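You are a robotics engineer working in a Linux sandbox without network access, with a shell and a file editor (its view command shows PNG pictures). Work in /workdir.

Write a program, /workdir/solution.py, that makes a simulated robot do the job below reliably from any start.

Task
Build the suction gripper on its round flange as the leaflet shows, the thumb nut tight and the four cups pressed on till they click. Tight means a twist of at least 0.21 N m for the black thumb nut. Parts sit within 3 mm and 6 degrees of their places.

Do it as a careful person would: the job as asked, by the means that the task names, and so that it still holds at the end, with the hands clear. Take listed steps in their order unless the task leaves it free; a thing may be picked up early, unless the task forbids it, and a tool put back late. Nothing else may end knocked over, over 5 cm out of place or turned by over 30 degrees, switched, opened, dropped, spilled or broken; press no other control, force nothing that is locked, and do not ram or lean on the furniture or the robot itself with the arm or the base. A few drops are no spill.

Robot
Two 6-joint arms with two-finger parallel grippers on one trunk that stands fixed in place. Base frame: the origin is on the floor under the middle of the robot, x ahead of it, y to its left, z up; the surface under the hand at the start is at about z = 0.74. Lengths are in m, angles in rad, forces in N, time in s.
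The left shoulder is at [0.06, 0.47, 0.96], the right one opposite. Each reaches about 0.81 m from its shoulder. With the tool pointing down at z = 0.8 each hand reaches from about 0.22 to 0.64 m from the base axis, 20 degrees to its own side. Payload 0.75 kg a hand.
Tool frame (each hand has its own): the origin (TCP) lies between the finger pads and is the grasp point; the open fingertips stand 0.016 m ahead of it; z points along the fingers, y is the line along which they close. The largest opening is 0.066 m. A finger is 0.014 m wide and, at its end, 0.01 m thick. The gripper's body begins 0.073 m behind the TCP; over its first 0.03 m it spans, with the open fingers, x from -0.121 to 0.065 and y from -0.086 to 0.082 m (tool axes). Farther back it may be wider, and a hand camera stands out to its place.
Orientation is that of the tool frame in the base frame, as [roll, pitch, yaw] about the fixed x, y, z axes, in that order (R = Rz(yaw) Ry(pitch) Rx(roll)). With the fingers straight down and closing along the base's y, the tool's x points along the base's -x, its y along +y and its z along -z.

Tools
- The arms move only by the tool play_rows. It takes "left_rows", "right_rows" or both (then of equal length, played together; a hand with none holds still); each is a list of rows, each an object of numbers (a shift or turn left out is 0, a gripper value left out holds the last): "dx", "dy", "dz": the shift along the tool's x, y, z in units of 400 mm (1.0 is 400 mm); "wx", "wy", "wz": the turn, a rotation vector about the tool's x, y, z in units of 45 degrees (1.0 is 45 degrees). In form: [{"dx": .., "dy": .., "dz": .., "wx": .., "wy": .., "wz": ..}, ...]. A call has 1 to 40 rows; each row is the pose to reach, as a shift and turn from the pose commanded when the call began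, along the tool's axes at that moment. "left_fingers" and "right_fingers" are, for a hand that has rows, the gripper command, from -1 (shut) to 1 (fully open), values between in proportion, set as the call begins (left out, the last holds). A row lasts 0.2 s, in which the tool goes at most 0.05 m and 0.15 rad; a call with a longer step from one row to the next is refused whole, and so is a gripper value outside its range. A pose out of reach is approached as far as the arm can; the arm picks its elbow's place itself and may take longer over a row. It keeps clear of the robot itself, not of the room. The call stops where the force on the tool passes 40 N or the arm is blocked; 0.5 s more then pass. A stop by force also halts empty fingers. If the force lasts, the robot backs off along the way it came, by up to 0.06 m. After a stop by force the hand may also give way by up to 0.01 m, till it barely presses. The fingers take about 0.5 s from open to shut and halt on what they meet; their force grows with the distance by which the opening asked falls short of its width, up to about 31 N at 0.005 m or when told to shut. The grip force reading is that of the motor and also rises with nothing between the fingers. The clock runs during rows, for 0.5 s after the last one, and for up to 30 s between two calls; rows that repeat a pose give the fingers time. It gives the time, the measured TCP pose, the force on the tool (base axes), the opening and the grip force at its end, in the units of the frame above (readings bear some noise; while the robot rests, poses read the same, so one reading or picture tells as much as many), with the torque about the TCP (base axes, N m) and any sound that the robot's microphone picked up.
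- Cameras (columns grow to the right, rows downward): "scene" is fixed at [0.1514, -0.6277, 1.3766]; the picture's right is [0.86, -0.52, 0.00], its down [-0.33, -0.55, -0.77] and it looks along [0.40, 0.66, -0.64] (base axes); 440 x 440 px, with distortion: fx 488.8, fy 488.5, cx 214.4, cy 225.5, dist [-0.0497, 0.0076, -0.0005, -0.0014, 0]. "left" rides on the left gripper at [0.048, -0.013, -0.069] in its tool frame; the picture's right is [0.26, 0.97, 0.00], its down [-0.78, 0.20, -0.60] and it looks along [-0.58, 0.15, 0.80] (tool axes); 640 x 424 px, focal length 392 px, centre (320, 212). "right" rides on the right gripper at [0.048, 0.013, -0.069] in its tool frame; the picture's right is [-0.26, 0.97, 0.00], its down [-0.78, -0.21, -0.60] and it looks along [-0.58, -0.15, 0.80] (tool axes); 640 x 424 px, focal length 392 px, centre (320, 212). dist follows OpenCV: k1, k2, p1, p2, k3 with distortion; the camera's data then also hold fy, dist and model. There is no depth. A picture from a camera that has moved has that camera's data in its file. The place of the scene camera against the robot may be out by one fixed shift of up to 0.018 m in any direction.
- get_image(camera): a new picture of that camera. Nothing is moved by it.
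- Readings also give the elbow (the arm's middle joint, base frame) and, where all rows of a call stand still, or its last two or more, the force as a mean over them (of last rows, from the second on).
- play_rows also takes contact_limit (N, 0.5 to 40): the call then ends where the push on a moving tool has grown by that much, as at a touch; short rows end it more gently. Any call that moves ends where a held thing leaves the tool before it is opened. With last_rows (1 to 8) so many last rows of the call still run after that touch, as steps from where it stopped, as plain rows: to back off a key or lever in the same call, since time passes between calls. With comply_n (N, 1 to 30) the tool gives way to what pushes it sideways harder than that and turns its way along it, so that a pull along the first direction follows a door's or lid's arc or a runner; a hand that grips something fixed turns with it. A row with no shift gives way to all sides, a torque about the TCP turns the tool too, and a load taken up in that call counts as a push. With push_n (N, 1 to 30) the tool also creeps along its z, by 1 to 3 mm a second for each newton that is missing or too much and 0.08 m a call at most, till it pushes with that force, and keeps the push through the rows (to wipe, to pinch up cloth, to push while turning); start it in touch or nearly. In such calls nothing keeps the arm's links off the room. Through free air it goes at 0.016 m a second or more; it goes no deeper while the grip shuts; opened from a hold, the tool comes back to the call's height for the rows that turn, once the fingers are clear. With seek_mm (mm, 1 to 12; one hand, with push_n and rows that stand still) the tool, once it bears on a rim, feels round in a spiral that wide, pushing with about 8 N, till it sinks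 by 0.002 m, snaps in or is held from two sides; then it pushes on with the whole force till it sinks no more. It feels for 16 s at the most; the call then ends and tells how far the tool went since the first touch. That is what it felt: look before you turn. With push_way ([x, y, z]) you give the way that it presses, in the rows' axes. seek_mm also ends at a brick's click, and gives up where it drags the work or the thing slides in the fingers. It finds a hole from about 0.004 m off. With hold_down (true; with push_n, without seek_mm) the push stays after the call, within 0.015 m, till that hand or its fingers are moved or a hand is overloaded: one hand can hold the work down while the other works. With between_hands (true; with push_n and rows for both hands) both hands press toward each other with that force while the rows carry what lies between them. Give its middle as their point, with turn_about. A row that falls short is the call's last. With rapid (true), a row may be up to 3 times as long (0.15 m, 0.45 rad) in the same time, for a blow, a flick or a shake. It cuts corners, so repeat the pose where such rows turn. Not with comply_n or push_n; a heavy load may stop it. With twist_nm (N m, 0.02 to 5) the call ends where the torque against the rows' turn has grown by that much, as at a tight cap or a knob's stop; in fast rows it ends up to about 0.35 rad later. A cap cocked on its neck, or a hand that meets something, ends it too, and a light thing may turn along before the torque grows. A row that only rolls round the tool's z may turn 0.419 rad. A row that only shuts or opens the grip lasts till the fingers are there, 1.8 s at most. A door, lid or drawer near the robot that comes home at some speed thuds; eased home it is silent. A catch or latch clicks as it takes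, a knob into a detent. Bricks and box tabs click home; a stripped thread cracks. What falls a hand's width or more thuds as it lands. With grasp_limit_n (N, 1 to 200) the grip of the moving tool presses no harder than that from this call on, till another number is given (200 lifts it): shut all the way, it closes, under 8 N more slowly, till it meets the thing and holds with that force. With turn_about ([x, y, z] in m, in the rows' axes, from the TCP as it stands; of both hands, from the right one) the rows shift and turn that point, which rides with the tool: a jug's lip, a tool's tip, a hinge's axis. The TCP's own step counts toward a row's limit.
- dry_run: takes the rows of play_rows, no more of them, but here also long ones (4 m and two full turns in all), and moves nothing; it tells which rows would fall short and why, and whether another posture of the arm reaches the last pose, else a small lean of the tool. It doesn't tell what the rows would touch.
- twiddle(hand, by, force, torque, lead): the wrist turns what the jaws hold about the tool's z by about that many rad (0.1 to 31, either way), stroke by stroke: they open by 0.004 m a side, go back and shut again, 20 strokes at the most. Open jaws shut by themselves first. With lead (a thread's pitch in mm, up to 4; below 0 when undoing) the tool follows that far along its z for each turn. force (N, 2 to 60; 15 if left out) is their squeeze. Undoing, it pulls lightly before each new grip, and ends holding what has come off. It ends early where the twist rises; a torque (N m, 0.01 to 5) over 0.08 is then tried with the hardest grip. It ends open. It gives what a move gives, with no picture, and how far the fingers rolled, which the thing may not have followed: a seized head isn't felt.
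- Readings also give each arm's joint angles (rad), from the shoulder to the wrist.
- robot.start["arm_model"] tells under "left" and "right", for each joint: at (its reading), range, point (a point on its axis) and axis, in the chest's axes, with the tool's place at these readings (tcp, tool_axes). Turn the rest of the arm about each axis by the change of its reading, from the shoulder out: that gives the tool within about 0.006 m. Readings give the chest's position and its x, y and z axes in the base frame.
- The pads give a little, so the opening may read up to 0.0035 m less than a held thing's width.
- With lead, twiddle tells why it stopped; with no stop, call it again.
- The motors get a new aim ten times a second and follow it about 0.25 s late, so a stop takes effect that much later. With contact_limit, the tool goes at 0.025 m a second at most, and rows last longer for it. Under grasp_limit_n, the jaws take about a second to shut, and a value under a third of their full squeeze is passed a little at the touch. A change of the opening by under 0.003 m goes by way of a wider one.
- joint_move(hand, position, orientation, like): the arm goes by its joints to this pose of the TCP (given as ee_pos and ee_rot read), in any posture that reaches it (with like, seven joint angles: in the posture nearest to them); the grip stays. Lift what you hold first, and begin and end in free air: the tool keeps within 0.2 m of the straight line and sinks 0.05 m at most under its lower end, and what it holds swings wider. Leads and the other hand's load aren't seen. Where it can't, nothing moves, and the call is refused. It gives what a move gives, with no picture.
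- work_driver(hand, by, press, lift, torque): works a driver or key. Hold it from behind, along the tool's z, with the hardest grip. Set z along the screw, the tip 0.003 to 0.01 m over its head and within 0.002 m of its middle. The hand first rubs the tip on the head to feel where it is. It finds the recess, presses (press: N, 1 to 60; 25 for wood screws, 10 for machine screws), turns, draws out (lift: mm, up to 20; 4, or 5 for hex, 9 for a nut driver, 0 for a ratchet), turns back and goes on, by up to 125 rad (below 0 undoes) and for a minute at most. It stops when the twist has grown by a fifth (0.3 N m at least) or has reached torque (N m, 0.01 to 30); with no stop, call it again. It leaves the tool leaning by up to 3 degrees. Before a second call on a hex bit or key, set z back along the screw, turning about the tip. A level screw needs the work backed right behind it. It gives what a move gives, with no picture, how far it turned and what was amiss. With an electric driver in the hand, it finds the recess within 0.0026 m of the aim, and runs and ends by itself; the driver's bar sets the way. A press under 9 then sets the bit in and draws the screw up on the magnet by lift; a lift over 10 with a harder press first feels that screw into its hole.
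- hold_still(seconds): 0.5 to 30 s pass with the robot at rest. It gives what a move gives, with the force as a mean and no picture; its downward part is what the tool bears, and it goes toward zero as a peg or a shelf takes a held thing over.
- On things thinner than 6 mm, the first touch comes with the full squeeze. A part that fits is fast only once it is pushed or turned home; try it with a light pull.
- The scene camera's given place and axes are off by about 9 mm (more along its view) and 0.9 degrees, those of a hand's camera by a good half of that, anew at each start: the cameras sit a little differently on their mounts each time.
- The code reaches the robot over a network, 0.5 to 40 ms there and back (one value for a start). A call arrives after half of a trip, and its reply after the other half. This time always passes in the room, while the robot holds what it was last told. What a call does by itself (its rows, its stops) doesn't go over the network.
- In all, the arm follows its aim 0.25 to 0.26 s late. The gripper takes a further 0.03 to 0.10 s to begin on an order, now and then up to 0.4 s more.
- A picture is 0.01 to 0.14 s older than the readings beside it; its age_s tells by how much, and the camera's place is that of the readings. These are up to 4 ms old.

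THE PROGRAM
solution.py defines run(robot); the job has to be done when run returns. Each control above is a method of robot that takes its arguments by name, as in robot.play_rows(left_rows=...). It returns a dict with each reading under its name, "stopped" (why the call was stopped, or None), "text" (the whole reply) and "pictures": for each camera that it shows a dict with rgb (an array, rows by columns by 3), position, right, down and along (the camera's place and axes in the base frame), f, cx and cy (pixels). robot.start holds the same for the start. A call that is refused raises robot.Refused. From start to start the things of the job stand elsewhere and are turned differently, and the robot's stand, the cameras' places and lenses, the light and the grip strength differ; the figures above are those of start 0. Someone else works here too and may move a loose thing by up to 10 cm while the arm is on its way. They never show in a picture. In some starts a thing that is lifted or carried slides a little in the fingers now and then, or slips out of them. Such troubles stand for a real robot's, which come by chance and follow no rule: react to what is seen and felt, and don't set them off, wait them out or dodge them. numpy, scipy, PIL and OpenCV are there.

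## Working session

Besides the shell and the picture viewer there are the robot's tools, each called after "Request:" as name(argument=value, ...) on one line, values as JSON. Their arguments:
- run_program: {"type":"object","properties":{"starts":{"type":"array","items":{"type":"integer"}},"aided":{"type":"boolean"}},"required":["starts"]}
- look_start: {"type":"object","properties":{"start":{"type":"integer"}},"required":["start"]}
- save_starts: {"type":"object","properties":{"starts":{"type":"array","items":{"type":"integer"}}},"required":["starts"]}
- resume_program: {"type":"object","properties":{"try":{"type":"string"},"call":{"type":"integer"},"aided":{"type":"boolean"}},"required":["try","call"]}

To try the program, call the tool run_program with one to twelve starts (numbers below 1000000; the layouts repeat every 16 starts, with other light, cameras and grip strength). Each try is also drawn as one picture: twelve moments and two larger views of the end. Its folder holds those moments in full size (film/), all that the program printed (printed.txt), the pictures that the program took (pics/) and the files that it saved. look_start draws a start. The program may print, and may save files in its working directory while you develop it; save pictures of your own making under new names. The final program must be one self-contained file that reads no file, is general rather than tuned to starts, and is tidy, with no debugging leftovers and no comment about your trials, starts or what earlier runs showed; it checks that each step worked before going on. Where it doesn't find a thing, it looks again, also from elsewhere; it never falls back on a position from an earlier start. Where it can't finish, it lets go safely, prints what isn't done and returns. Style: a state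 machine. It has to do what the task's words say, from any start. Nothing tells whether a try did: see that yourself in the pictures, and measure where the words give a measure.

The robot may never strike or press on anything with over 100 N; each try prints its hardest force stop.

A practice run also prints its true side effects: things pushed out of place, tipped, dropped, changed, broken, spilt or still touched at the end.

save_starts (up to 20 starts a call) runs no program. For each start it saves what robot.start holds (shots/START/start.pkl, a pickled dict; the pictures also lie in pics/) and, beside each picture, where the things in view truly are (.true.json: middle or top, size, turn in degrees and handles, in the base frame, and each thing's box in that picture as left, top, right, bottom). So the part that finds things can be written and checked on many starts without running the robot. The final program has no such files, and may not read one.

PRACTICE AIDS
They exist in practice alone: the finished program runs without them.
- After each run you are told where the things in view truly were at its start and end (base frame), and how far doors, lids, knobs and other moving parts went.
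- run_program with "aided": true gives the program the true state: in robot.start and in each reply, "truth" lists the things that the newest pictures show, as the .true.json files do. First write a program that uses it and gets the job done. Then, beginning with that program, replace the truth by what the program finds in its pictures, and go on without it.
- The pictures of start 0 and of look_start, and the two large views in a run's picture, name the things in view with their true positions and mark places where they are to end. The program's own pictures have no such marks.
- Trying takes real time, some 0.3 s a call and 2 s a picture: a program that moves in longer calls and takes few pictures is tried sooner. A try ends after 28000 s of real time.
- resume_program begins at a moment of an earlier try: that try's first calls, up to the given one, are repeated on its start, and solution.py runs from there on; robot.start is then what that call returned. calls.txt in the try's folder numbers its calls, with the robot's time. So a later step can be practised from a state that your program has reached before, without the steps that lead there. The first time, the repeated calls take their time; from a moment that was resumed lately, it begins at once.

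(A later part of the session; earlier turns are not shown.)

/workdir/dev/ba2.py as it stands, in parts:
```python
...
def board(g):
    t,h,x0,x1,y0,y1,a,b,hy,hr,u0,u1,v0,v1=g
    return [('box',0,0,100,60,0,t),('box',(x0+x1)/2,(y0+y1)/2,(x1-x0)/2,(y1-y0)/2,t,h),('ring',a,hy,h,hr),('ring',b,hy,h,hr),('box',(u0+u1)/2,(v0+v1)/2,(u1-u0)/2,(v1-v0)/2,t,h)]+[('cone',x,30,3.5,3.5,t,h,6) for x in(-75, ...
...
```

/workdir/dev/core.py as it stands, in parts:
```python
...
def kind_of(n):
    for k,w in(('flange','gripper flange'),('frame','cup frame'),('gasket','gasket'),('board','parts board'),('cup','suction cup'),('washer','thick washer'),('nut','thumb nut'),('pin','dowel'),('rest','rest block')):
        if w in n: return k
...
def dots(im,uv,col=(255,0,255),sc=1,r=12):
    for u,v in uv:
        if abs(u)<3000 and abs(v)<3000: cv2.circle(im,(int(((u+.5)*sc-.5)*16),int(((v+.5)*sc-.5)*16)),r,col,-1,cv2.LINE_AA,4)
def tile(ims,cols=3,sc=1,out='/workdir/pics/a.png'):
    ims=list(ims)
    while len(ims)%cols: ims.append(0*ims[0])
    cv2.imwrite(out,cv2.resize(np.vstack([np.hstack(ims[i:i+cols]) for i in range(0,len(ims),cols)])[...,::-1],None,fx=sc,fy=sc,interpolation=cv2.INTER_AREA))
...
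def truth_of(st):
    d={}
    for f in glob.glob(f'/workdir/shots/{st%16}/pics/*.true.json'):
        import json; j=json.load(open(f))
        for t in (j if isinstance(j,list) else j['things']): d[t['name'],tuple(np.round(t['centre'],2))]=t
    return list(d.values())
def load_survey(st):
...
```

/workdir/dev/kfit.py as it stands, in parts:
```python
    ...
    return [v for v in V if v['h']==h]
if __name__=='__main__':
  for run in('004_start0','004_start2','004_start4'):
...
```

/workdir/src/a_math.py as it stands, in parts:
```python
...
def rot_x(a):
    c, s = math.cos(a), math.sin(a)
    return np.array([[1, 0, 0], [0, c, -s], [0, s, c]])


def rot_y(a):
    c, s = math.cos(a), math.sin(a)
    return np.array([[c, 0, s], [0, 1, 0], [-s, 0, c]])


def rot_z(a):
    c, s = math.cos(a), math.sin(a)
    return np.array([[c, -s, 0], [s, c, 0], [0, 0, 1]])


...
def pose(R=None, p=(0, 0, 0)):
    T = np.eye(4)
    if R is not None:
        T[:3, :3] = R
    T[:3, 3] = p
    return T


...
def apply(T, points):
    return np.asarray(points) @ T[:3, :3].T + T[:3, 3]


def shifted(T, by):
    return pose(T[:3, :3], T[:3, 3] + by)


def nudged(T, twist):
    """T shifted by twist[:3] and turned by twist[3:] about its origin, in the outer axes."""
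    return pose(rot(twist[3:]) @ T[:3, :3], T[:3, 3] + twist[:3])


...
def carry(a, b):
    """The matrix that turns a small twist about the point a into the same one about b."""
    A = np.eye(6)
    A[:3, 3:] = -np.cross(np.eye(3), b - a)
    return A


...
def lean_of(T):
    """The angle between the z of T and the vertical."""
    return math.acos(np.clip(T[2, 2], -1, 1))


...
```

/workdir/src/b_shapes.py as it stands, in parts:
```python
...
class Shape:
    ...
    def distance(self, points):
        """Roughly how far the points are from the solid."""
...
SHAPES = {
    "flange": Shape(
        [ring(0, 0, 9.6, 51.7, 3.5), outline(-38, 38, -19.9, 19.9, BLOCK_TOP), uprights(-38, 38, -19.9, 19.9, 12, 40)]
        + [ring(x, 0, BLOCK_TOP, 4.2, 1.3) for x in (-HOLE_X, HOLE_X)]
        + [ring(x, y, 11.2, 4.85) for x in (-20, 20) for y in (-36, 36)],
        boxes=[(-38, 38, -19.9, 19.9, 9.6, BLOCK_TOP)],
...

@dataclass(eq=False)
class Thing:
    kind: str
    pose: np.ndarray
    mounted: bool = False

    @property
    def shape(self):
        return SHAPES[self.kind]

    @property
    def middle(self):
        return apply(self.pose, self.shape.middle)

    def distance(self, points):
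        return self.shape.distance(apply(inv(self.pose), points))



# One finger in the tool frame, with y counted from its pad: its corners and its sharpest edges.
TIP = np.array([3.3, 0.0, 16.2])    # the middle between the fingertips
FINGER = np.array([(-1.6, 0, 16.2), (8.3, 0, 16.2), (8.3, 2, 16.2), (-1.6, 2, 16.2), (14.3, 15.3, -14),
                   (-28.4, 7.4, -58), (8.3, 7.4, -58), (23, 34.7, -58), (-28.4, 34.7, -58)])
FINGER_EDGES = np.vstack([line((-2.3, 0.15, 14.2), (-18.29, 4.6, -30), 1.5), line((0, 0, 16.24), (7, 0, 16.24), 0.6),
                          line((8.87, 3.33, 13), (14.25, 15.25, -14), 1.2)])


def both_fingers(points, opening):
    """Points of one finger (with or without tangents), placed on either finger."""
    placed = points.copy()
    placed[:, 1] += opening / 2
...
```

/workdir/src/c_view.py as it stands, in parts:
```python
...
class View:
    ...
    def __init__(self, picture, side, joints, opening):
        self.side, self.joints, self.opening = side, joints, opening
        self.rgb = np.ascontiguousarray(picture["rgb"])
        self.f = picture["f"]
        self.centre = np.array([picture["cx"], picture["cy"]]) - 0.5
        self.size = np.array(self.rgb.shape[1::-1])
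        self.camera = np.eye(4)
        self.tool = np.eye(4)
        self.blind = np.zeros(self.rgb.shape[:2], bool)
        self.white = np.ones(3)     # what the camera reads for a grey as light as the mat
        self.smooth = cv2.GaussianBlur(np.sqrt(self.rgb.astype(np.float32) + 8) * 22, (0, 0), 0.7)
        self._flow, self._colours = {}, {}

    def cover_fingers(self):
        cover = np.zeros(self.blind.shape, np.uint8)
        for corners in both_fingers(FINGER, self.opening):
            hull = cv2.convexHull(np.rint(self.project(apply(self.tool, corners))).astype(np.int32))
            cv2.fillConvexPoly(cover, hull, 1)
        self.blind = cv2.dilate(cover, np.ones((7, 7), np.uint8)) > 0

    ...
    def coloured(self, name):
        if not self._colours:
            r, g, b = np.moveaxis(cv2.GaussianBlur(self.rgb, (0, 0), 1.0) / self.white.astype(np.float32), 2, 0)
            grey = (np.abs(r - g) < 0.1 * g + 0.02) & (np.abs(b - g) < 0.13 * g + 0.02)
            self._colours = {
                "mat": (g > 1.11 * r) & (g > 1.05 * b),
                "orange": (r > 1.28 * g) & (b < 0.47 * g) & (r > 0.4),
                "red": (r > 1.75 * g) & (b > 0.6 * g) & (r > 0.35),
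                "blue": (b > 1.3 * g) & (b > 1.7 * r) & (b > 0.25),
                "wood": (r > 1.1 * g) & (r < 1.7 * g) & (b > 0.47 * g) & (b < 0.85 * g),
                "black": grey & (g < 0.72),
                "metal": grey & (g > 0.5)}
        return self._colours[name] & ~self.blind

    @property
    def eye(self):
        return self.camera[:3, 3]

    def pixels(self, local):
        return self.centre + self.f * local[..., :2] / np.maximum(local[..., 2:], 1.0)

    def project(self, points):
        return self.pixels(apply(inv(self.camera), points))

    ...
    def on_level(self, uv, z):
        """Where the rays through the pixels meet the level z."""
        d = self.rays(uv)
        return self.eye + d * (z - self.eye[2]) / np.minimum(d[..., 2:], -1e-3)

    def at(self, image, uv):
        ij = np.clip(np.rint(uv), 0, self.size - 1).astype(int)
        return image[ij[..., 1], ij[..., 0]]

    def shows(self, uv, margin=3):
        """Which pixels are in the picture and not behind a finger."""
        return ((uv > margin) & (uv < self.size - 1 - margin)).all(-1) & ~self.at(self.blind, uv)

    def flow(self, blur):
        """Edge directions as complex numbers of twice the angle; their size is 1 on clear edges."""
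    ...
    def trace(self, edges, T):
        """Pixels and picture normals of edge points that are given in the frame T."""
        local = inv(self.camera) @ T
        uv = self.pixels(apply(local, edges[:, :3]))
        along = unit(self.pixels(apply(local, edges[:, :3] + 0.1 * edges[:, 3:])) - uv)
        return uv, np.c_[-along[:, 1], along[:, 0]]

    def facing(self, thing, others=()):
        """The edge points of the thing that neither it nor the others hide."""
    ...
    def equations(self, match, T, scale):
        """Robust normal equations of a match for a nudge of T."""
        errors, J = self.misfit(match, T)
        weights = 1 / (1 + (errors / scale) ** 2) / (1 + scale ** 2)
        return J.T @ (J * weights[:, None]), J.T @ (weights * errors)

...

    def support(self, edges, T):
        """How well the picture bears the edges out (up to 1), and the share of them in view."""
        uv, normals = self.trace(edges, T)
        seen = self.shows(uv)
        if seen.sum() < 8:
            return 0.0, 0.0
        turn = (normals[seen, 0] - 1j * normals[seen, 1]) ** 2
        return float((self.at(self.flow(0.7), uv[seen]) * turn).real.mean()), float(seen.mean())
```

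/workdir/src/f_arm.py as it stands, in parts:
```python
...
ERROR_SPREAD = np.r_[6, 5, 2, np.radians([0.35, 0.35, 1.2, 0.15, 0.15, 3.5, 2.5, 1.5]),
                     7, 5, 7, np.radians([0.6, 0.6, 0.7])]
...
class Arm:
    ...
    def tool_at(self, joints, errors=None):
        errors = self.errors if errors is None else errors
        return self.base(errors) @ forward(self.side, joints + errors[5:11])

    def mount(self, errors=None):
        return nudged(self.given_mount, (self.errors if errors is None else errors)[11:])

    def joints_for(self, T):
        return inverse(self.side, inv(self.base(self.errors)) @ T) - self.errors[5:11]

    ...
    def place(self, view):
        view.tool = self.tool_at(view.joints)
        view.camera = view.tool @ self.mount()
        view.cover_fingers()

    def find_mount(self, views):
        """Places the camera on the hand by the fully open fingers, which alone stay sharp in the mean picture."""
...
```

View /workdir/pics/a.png

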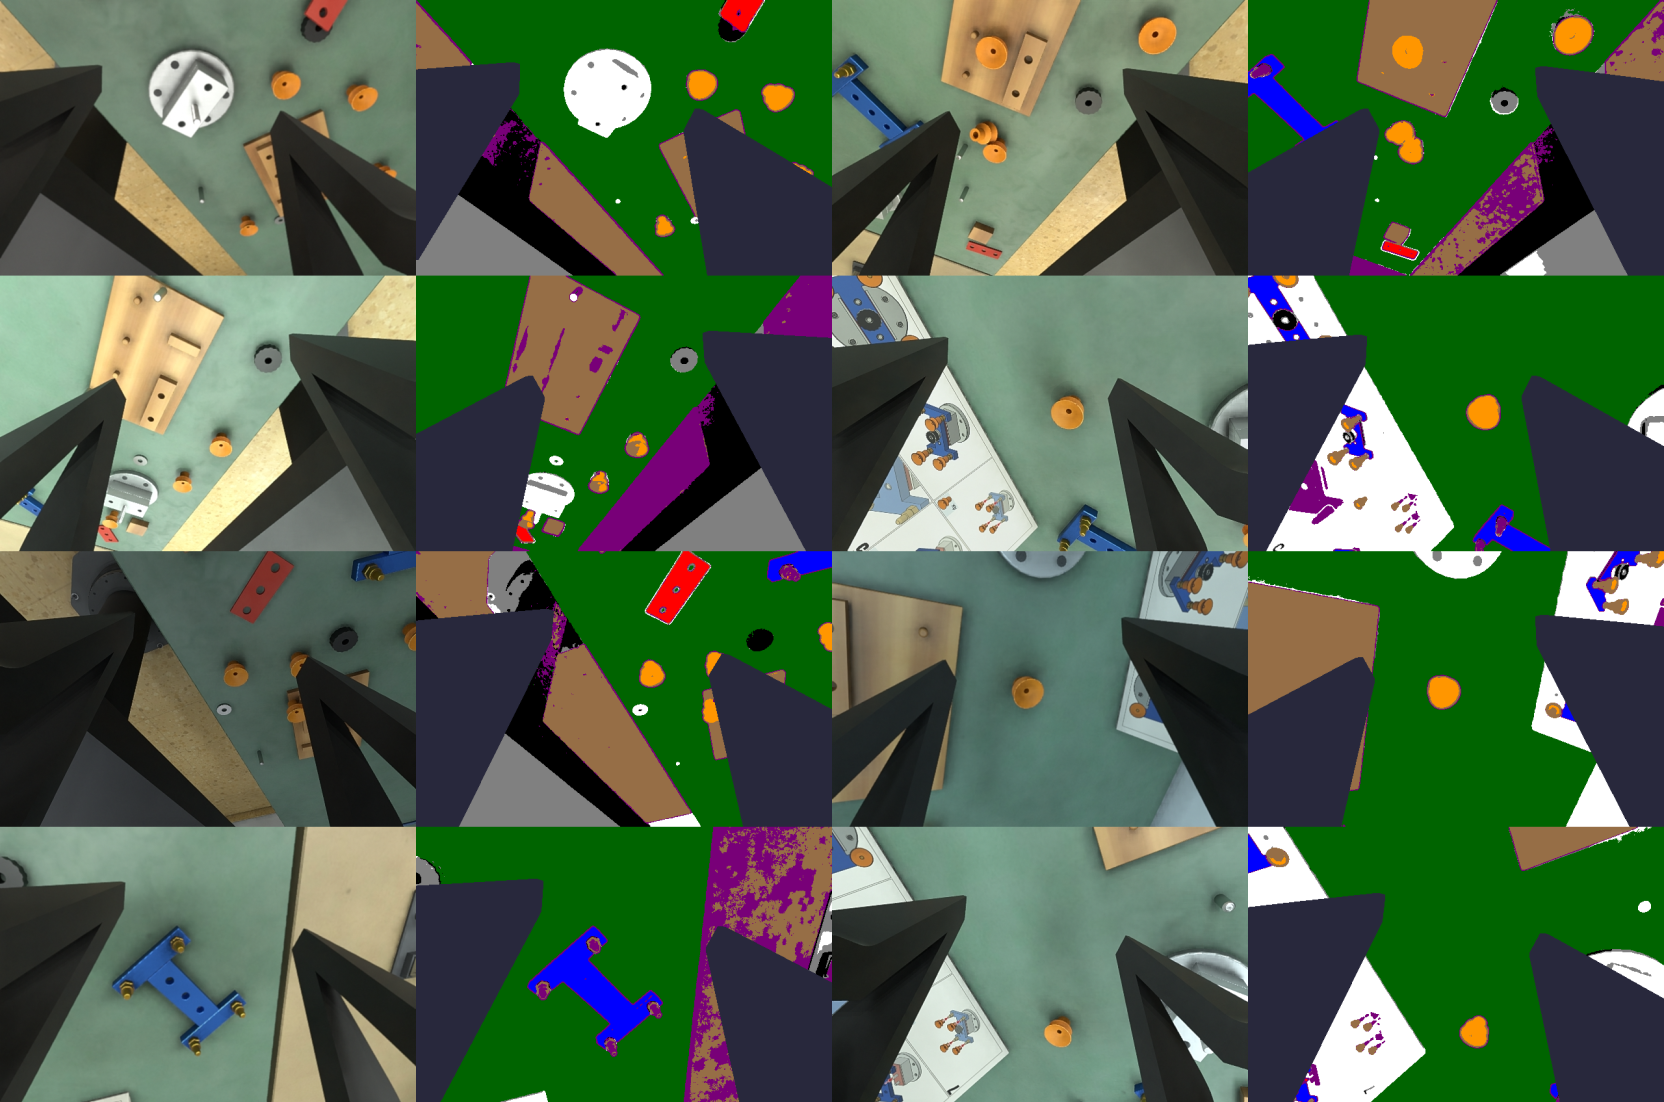

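```bash
cd /workdir; export OMP_NUM_THREADS=1 OPENBLAS_NUM_THREADS=1; python3 - <<'E'
s=open('src/c_view.py').read()
s=s.replace('''"orange": (r > 1.28 * g) & (b < 0.47 * g) & (r > 0.4),''','''"orange": (r > 1.24 * g) & (b < (0.4 + 0.12 * g) * g) & (r > 0.4),''')
i=s.index('    def support(self')
s=s[:i]+'''    def support(self, thing, others, offsets, blur):
        """For each offset of the thing: how many of its edge points the picture bears out, and how many it shows."""
        edges = self.facing(thing, others)
        edges = edges[::1 + len(edges) * len(offsets) // 20000]
        normals = self.trace(edges, thing.pose)[1]
        local = apply(inv(self.camera) @ thing.pose, edges[:, :3]) + (offsets @ self.camera[:3, :3])[:, None]
        uv = self.pixels(local)
        seen = self.shows(uv)
        aligned = (self.at(self.flow(blur), uv) * (normals[:, 0] - 1j * normals[:, 1]) ** 2).real
        tinted = self.at(self.near(KINDS[thing.kind].colour), uv)
        return (aligned * np.where(tinted, 1, KINDS[thing.kind].off_colour) * seen).sum(1), seen.sum(1)

    def sees(self, thing):
        local = apply(inv(self.camera) @ thing.pose, thing.shape.skin[::5])
        return bool((self.shows(self.pixels(local)) & (local[:, 2] > 30) & (local[:, 2] < 520)).any())

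    def silhouettes(self, things, margin):
        cover = np.zeros(self.blind.shape, np.uint8)
        for thing in filter(self.sees, things):
            for skin in thing.shape.skins:
                uv = np.clip(self.project(apply(thing.pose, skin)), -3000, 3000)
                cv2.fillConvexPoly(cover, cv2.convexHull(np.rint(uv).astype(np.int32)), 1)
        return cv2.dilate(cover, np.ones((2 * margin + 1,) * 2, np.uint8)) > 0

    def from_above(self, image, z):
        """The image laid out on the chart of the table, as if all in it were at the level z."""
        to_camera = inv(self.camera)[:3] @ np.array([[CELL, 0, CHART_FROM[0]], [0, CELL, CHART_FROM[1]],
                                                     [0, 0, z], [0, 0, 1]])
        lens = np.array([[self.f, 0, self.centre[0]], [0, self.f, self.centre[1]], [0, 0, 1]])
        depth = CHART_CELLS @ to_camera[2, :2] + to_camera[2, 2]
        laid = cv2.warpPerspective(image.astype(np.float32), lens @ to_camera, CHART_SIZE,
                                   flags=cv2.INTER_LINEAR | cv2.WARP_INVERSE_MAP)
        return laid * (depth > 30) * np.clip(2.6 - depth / 200, 0, 1)

    def blobs(self, kind):
        """Middle pixels of the patches in full view that have the colour and size of that kind of thing."""
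        looks = KINDS[kind]
        count, labels, stats, middles = cv2.connectedComponentsWithStats(self.coloured(looks.colour).astype(np.uint8))
        for k in np.flatnonzero(stats[1:, 4] > 20) + 1:
            a, b, c = self.on_level(middles[k] + [(0, 0), (1, 0), (0, 1)], TABLE + looks.level)
            if 0.6 < stats[k, 4] * norm(np.cross(b - a, c - a)) / looks.area < 1.7 and norm(a - self.eye) < 450:
                patch = (labels == k).astype(np.uint8)
                rim = np.argwhere(cv2.dilate(patch, np.ones((9, 9), np.uint8)) > patch)[:, ::-1]
                if self.shows(rim, 0).all() and self.at(self.coloured("mat"), rim).mean() > 0.25:
                    yield middles[k]
'''
s=s.replace('''        return self._colours[name] & ~self.blind
''','''        return self._colours[name] & ~self.blind

    def near(self, colour):
        if ("near", colour) not in self._colours:
            grown = cv2.dilate(self.coloured(colour).astype(np.uint8), np.ones((7, 7), np.uint8)) > 0
            self._colours["near", colour] = grown
        return self._colours["near", colour]
''')
s=s.replace('''@dataclass
class Match:''','''TABLE = 740.0
CELL = 2.0      # the chart is a picture of the table from above, with columns along x and rows along y
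CHART_FROM, CHART_SIZE = np.array([120.0, -620.0]), (370, 620)
CHART_CELLS = np.dstack(np.meshgrid(*map(np.arange, CHART_SIZE)))


@dataclass
class Match:''')
s=s.replace("        self.white = np.ones(3) ","        self.slip = np.zeros(6)     # what the camera's pose differs by from the arm's model\n        self.white = np.ones(3) ")
open('src/c_view.py','w').write(s)
s=open('src/f_arm.py').read()
s=s.replace("view.camera = view.tool @ self.mount()\n        view.cover_fingers()","view.camera = view.tool @ self.mount()\n        view.cover_fingers()\n        view.camera = nudged(view.camera, view.slip)")
s=s.replace('''    def joints_for(self''','''    def sensitivity(self, joints):
        """How the camera's pose changes with each of the errors."""
        camera, steps = self.tool_at(joints) @ self.mount(), ERROR_SPREAD * 1e-3
        return np.array([gap(camera, self.tool_at(joints, e) @ self.mount(e))
                         for e in self.errors + np.diag(steps)]).T / steps

    def joints_for(self''')
open('src/f_arm.py','w').write(s)
s=open('src/b_shapes.py').read()
s=s.replace('''@dataclass(eq=False)
class Thing:
    kind: str
    pose: np.ndarray
''','''@dataclass
class Kind:
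    """How things of one kind show in a picture, and how they may lie."""
    count: int
    colour: str
    level: float        # the height of the coloured patch
    area: float         # and its size
    tips: tuple = ()    # the angles (degrees) by which one may lie tipped, besides upright
    off_colour: float = 0.3     # what an edge counts that lacks the colour


KINDS = {
    "board": Kind(1, "wood", 8, 24000),
    "flange": Kind(1, "metal", 14, 9500),
    "frame": Kind(1, "blue", 9, 7200, (12, 25, 90, 180)),
    "gasket": Kind(1, "red", 5, 2500, (15, 30, 45, 65)),
    "cup": Kind(4, "orange", 19, 1050, (70, 180, 35, 110, 145)),
    "rest": Kind(1, "wood", 9, 2200),
    "nut": Kind(1, "black", 9, 1000, (20, 45, 90)),
    "washer": Kind(1, "metal", 3, 450, (20, 45, 70)),
    "pin": Kind(2, "metal", 29.5, 55, (90, 65), 0.8),
}


@dataclass(eq=False)
class Thing:
    kind: str
    pose: np.ndarray
    tipped: bool = False
''')
open('src/b_shapes.py','w').write(s)
E
cat > src/g_scene.py <<'E'


# ---------------------------------------------------------------- the things on the table

STANDING = np.array([20, 20, 0.3, 0.004, 0.004, 0.5])     # how far a fit may move a thing that stands on its level
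ANY_WAY = np.array([20, 20, 10, 0.4, 0.4, 0.5])
VIEW_SPREAD = np.r_[0.3, 0.3, 0.3, np.full(3, deg(0.06))]
SHAPE_SPREAD = np.r_[0.15, 0.15, 0.15, 0.006, 0.006, 0.003]
SURE = 0.45     # the support that a thing needs to count as seen


def grid(reach, step):
    steps = np.arange(-(reach // step), reach // step + 1) * step
    return np.array([(x, y, 0.0) for x in steps for y in steps if math.hypot(x, y) <= reach * 1.1])


def softened(H, b, spread):
    """Normal equations, weakened by an error of that spread which all their data share."""
    K = np.linalg.inv(np.eye(len(b)) + H * spread ** 2)
    return K @ H, K @ b


def support(thing, views, others, offsets=np.zeros((1, 3)), blur=0.7):
    """For each offset of the thing, how well the views bear it out; 1 at the most."""
    total = np.zeros((2, len(offsets)))
    for view in views:
        total += view.support(thing, others, offsets, blur)
    return total[0] / (total[1] + 12)


def fit(thing, views, others, spread, reaches=(7, 5, 3, 2, 2)):
    """Moves the thing till its edges lie on those of the pictures."""
    start = thing.pose
    for reach in reaches:
        H = np.diag(spread ** -2.0)
        b = H @ gap(start, thing.pose)
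        for view in views:
            match = view.match(view.facing(thing, others), thing.pose, reach)
            dH, db = softened(*view.equations(match, thing.pose, reach / 4), SHAPE_SPREAD * 2)
            H, b = H + dH, b + db
        thing.pose = nudged(thing.pose, -np.linalg.solve(H, b))


def attitudes(kind, tips):
    """The rotations worth trying for a thing that is tipped by one of these angles."""
    shape = SHAPES[kind]
    for tip in tips:
        if shape.period:
            step = 7.0 / shape.radius if tip == 0 else deg(15)
            leans = [np.eye(3)] if tip == 0 else [rot_x(deg(tip)), rot_y(deg(tip))]
            turns = np.arange(0, shape.period if tip in (0, 180) else 2 * math.pi, step)
        else:
            leans = [rot_x(deg(tip))]
            turns = [0.0] if tip in (0, 180) else np.arange(0, 2 * math.pi, deg(20))
        yield from (rot_z(turn) @ lean for turn in turns for lean in leans)


def resting(kind, R, xy, level):
    """The pose with this rotation whose middle is over xy and whose lowest point is on the level."""
    shape = SHAPES[kind]
    return pose(R, np.r_[xy - (R @ shape.middle)[:2], level - (shape.skin @ R[2]).min()])


class Scene:
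    """What is known of the table: the things on it, where it is free, and the arms' errors."""

    def __init__(self, arms):
        self.arms = arms
        self.things = []
        self.open = np.ones(CHART_SIZE[::-1], bool)     # the cells of the chart where parts can be

    def all(self, kind):
        return [thing for thing in self.things if thing.kind == kind]

    def level(self, xy):
        """The height of the table, or of the board where that lies."""
        on_board = any(board.distance(np.r_[xy, TABLE][None])[0] < 0.5 for board in self.all("board"))
        return TABLE + 8 * on_board

    def study(self, views):
        """Calibrates the arms and finds the things, from the views of a first look round."""
        for arm in self.arms.values():
            arm.find_mount([view for view in views if view.side == arm.side])
        self.align_roughly(views)
        self.map_table(views)
        for kind in ("board", "flange", "frame", "gasket", "cup"):
            self.search(kind, views, sure=0.15, blur=2.0, tips=False)
        self.calibrate(views)
        self.things = []
        self.map_table(views)
        for kind in KINDS:
            self.search(kind, views)
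        self.calibrate(views, (3, 2, 2))

    # calibration

    def adjust(self, H, b):
        """Adds what is known of the arms beforehand to the normal equations, solves them and corrects the arms."""
        spans = {side: slice(17 * k, 17 * k + 17) for k, side in enumerate(self.arms)}
        for side, arm in self.arms.items():
            H[spans[side], spans[side]] += arm.certainty
            b[spans[side]] += arm.certainty @ (arm.errors - arm.expected)
        step = -np.linalg.solve(H, b)
        for side, arm in self.arms.items():
            arm.errors = arm.errors + step[spans[side]]
        return step[34:]

    def camera_slopes(self, view, size):
        J, first = np.zeros((6, size)), 17 * list(self.arms).index(view.side)
        J[:, first:first + 17] = self.arms[view.side].sensitivity(view.joints)
        return J

    def place(self, views):
        for view in views:
            self.arms[view.side].place(view)

    def align_roughly(self, views):
        """Corrects the arms till like patches of colour in different views fall on the same spots."""
        self.place(views)
        blobs = [(view, kind, uv) for view in views for kind in KINDS if kind != "board" for uv in view.blobs(kind)]
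        pairs = [(i, j) for i, a in enumerate(blobs) for j, b in enumerate(blobs[:i])
                 if a[1] == b[1] and a[0] is not b[0]]
        for scale in (40, 30, 20, 14, 10, 7, 5, 4):
            slopes = {view: self.camera_slopes(view, 34) for view in views}
            spots, Js = [], []
            for view, kind, uv in blobs:
                spots.append(view.on_level(uv, TABLE + KINDS[kind].level))
                ray = spots[-1] - view.eye
                Js.append(np.c_[np.eye(2), -ray[:2] / ray[2]] @ carry(view.eye, spots[-1])[:3] @ slopes[view])
            H, b = np.zeros((34, 34)), np.zeros(34)
            for i, j in pairs:
                error, J = (spots[i] - spots[j])[:2], Js[i] - Js[j]
                weight = 1 / (1 + error @ error / scale ** 2) ** 2 / (scale * 2 * KINDS[blobs[i][1]].count)
                H, b = H + weight * J.T @ J, b + weight * J.T @ error
            self.adjust(H, b)
            self.place(views)

    def calibrate(self, views, reaches=(8, 6, 4, 3, 2)):
        """Fits the arms' errors, the things and the views together to the edges."""
        size = 34 + 6 * (len(self.things) + len(views))
        for reach in reaches:
            H, b = np.zeros((size, size)), np.zeros(size)
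            spans = {item: slice(34 + 6 * k, 40 + 6 * k) for k, item in enumerate(self.things + views)}
            for thing in self.things:
                H[spans[thing], spans[thing]] += np.diag((ANY_WAY if thing.tipped else STANDING) ** -2.0)
                if not thing.tipped:
                    error = np.r_[0, 0, thing.pose[2, 3] - self.level_of(thing), np.cross(UP, thing.pose[:3, 2])]
                    b[spans[thing]] += error / STANDING ** 2
            for view in views:
                H[spans[view], spans[view]] += np.diag(VIEW_SPREAD ** -2)
                b[spans[view]] += view.slip / VIEW_SPREAD ** 2
                camera = self.camera_slopes(view, size)
                camera[:, spans[view]] = np.eye(6)
                for thing in filter(view.sees, self.things):
                    match = view.match(view.facing(thing, self.things), thing.pose, reach)
                    dH, db = softened(*view.equations(match, thing.pose, reach / 4), SHAPE_SPREAD)
                    J = -carry(view.eye, thing.pose[:3, 3]) @ camera
                    J[:, spans[thing]] = np.eye(6)
                    H, b = H + J.T @ dH @ J, b + J.T @ db
            steps = self.adjust(H, b).reshape(-1, 6)
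            for thing, step in zip(self.things, steps):
                thing.pose = nudged(thing.pose, step)
            for view, step in zip(views, steps[len(self.things):]):
                view.slip = view.slip + step
            self.place(views)

    def level_of(self, thing):
        return TABLE if thing.kind == "board" else self.level(thing.pose[:2, 3])

    # finding

    def chart(self, views, colour, z, known=()):
        """For each cell, the share of the views that show the colour there, leaving out known things."""
        shown = coloured = np.zeros(CHART_SIZE[::-1])
        for view in views:
            clear = ~view.blind & ~view.silhouettes(known, 3)
            shown = shown + view.from_above(clear, z)
            coloured = coloured + view.from_above(clear & view.coloured(colour), z)
        return coloured / (shown + 0.1)

    def map_table(self, views):
        """Wide stretches without any mat are the leaflet, the floor or someone else's place."""
        other = (self.chart(views, "mat", TABLE) < 0.25).astype(np.uint8)
        self.open = cv2.morphologyEx(other, cv2.MORPH_OPEN, np.ones((71, 71), np.uint8)) == 0

    def spots(self, kind, views, level, most):
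        """The likeliest places for a thing of that kind, by its colour."""
        looks = KINDS[kind]
        known = [thing for thing in self.things if thing.kind != "board" or kind == "rest"]
        radius = math.sqrt(looks.area / math.pi) / CELL
        chart = self.chart(views, looks.colour, level, known) * self.open
        chart = cv2.GaussianBlur(chart, (0, 0), 0.7 * radius) - 0.7 * cv2.GaussianBlur(chart, (0, 0), 1.6 * radius)
        found = []
        while len(found) < most and chart.max() > 0.06:
            found.append(CHART_CELLS.reshape(-1, 2)[chart.argmax()])
            chart[norm(CHART_CELLS - found[-1], axis=2) < 1.2 * radius + 2] = 0
        return [CHART_FROM + CELL * cell for cell in found]

    def try_at(self, kind, xy, views, tips, blur=0.7):
        """The thing of that kind near xy that the views bear out best, and its support."""
        shape, level = SHAPES[kind], TABLE if kind == "board" else self.level(xy)
        offsets = grid(5 + shape.radius / 4, 1.5 + shape.radius / 40)
        guesses = [Thing(kind, resting(kind, R, xy, level), R[2, 2] < 1) for R in attitudes(kind, tips)]
        views = sorted((v for v in views if v.sees(guesses[0])), key=lambda v: norm(v.eye - guesses[0].middle))[:6]
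        scores = [support(guess, views, self.things, offsets, 2.0) for guess in guesses]
        best = (None, -1.0)
        for k in np.argsort([-score.max() for score in scores])[:2 if tips == (0,) else 5]:
            guess = guesses[k]
            guess.pose = shifted(guess.pose, offsets[scores[k].argmax()])
            fit(guess, views, self.things, ANY_WAY if guess.tipped else STANDING)
            best = max(best, (guess, support(guess, views, self.things, blur=blur)[0]), key=lambda pair: pair[1])
        return best

    def search(self, kind, views, sure=SURE, blur=0.7, tips=True):
        """Looks for the missing things of that kind and adds those that it finds."""
        looks = KINDS[kind]
        for _ in range(looks.count):
            missing = looks.count - len(self.all(kind))
            if not missing:
                break
            levels = [looks.level, looks.level + 8, 6] if kind == "pin" else [looks.level]
            spots = [xy for level in levels for xy in self.spots(kind, views, TABLE + level, missing + 2)]
            found = [self.try_at(kind, xy, views, (0,), blur) for xy in spots]
            if tips and looks.tips and not any(score > sure + 0.15 for _, score in found):
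                found += [self.try_at(kind, xy, views, looks.tips, blur) for xy in spots]
            found.sort(key=lambda pair: -pair[1])
            for rank, (thing, score) in enumerate(found):
                needed = sure if rank == 0 else sure + 0.15
                if score > needed and len(self.all(kind)) < looks.count and not self.crowds(thing):
                    thing.score = score
                    self.things.append(thing)
            if looks.count - len(self.all(kind)) == missing:
                break

    def crowds(self, thing):
        """Whether the thing would lie in one that is known."""
        return any(other.distance(thing.middle[None])[0] < 1 for other in self.things if other.kind != "board")
E
cd dev; cat > s1.py <<'E'
from core import *
import sys,time
def report(S,st):
    tr=[t for t in truth_of(st) if kind_of(t['name'])]; rows=[]
    P=[]
    for th in S.things:
        c=[t for t in tr if kind_of(t['name'])==th.kind]
        if not c: rows.append((th,None)); continue
        sk=apply(th.pose,th.shape.skin); t=min(c,key=lambda t:norm(np.array(t['centre'][:2])*1000-th.middle[:2])); rows.append((th,t))
    g=[(th.middle[:2],np.array(t['centre'][:2])*1000) for th,t in rows if t and not th.tipped and norm(th.middle[:2]-np.array(t['centre'][:2])*1000)<25]
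    A=np.array([a for a,b in g]);B=np.array([b for a,b in g]); M,_=cv2.estimateAffinePartial2D(A,B,method=cv2.LMEDS); sc=math.hypot(*M[:,0]); 
    out=[]
    for th,t in rows:
        e=norm(M@np.r_[th.middle[:2],1]-np.array(t['centre'][:2])*1000) if t else -1
        out.append('%s %.2f %.1f%s'%(th.kind[:3],getattr(th,'score',0),e,' T%d/%d'%(np.degrees(lean_of(th.pose)),t['tilt']) if t and(th.tipped or t['tilt']) else ''))
    print(st,'n=%d'%len(S.things),'sc %.4f'%sc,(B-A).mean(0).round(1),'|'.join(out),flush=True)
def overlay(v,things,sc=1):
    im=cv2.resize(v.rgb,None,fx=sc,fy=sc,interpolation=cv2.INTER_CUBIC) if sc!=1 else v.rgb.copy()
    for t in filter(v.sees,things): dots(im,v.project(apply(t.pose,v.facing(t,things)[:,:3])),sc=sc)
    return im
if __name__=='__main__':
  for st in map(int,sys.argv[1:]):
    arms,V=load_survey(st)
    for a in arms.values(): a.errors[:]=0; a.certainty=np.diag(ERROR_SPREAD**-2)
    S=Scene(arms); t=time.time(); S.study(V); print('%.0fs'%(time.time()-t),end=' '); report(S,st)
  tile([overlay(v,S.things) for v in V],4,.7)
E
python3 s1.py 1
```

```text
107s 1 n=13 sc 0.9995 [-1.3  1.4] boa 0.87 0.0|fla 0.87 0.2|fra 0.67 0.2|gas 0.88 0.3 T13/14|cup 0.85 0.6|cup 0.84 0.3|cup 0.81 0.6|cup 0.80 0.7|res 0.77 0.3|nut 0.56 710.3 T50/0|was 0.87 0.2|pin 0.63 0.2|pin 0.60 0.3
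```

```bash
cd /workdir/dev; export OMP_NUM_THREADS=1 OPENBLAS_NUM_THREADS=1; python3 -m cProfile -s cumtime s1.py 1 | head -45 | cut -c1-150
```

```text
122s 1 n=13 sc 0.9995 [-1.3  1.4] boa 0.87 0.0|fla 0.87 0.2|fra 0.67 0.2|gas 0.88 0.3 T13/14|cup 0.85 0.6|cup 0.84 0.3|cup 0.81 0.6|cup 0.80 0.7|res 0
         11368685 function calls (11366103 primitive calls) in 123.527 seconds

   Ordered by: cumulative time

   ncalls  tottime  percall  cumtime  percall filename:lineno(function)
    130/1    0.003    0.000  123.532  123.532 {built-in method builtins.exec}
        1    0.001    0.001  123.532  123.532 s1.py:1(<module>)
        1    0.001    0.001  121.737  121.737 g_scene.py:80(study)
       14    0.007    0.001  112.765    8.055 g_scene.py:214(search)
       63    0.027    0.000  103.420    1.642 g_scene.py:199(try_at)
     2013    0.342    0.000   88.372    0.044 g_scene.py:23(support)
    10295    8.995    0.001   88.018    0.009 c_view.py:187(support)
    13436    1.681    0.000   45.175    0.003 c_view.py:113(facing)
    40689   12.427    0.000   23.786    0.001 c_view.py:89(at)
    16418   14.283    0.001   20.441    0.001 b_shapes.py:58(hides)
    20049    3.111    0.000   16.264    0.001 c_view.py:93(shows)
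    13436    2.187    0.000   14.663    0.001 b_shapes.py:46(contours)
      114    0.119    0.001   14.591    0.128 g_scene.py:31(fit)
   459174   12.522    0.000   12.522    0.000 {method 'reduce' of 'numpy.ufunc' objects}
    68623    2.713    0.000   11.304    0.000 b_shapes.py:12(line)
   109324    0.807    0.000   11.184    0.000 fromnumeric.py:2241(clip)
   109727    0.304    0.000   10.479    0.000 fromnumeric.py:51(_wrapfunc)
   109310    0.267    0.000    9.943    0.000 {method 'clip' of 'numpy.ndarray' objects}
   109324    9.676    0.000    9.676    0.000 _methods.py:98(_clip)
       16    0.382    0.024    9.310    0.582 g_scene.py:186(spots)
    46323    9.052    0.000    9.052    0.000 c_view.py:74(pixels)
       18    0.340    0.019    7.037    0.391 g_scene.py:172(chart)
   337089    3.499    0.000    6.967    0.000 _linalg.py:2623(norm)
      576    3.122    0.005    5.941    0.010 c_view.py:211(from_above)
        2    0.179    0.090    5.889    2.945 g_scene.py:138(calibrate)
    35350    0.671    0.000    5.707    0.000 c_view.py:124(may_overlap)
     3091    1.456    0.000    5.206    0.002 c_view.py:129(match)
    20136    0.125    0.000    5.176    0.000 {method 'all' of 'numpy.ndarray' objects}
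    20136    0.052    0.000    5.051    0.000 _methods.py:66(_all)
   100581    3.650    0.000    4.719    0.000 _index_tricks_impl.py:344(__getitem__)
   213650    0.379    0.000    4.705    0.000 {method 'sum' of 'numpy.ndarray' objects}
   152721    1.351    0.000    4.547    0.000 a_math.py:86(unit)
   213650    0.176    0.000    4.325    0.000 _methods.py:49(_sum)
    13398    0.541    0.000    3.977    0.000 c_view.py:106(trace)
    38382    0.280    0.000    3.208    0.000 {built-in method builtins.sum}
    63566    1.473    0.000    3.111    0.000 a_math.py:57(inv)
      576    2.334    0.004    2.334    0.004 {warpPerspective}
   153138    2.230    0.000    2.298    0.000 a_math.py:61(apply)
        1    0.056    0.056    2.156    2.156 g_scene.py:117(align_roughly)
```

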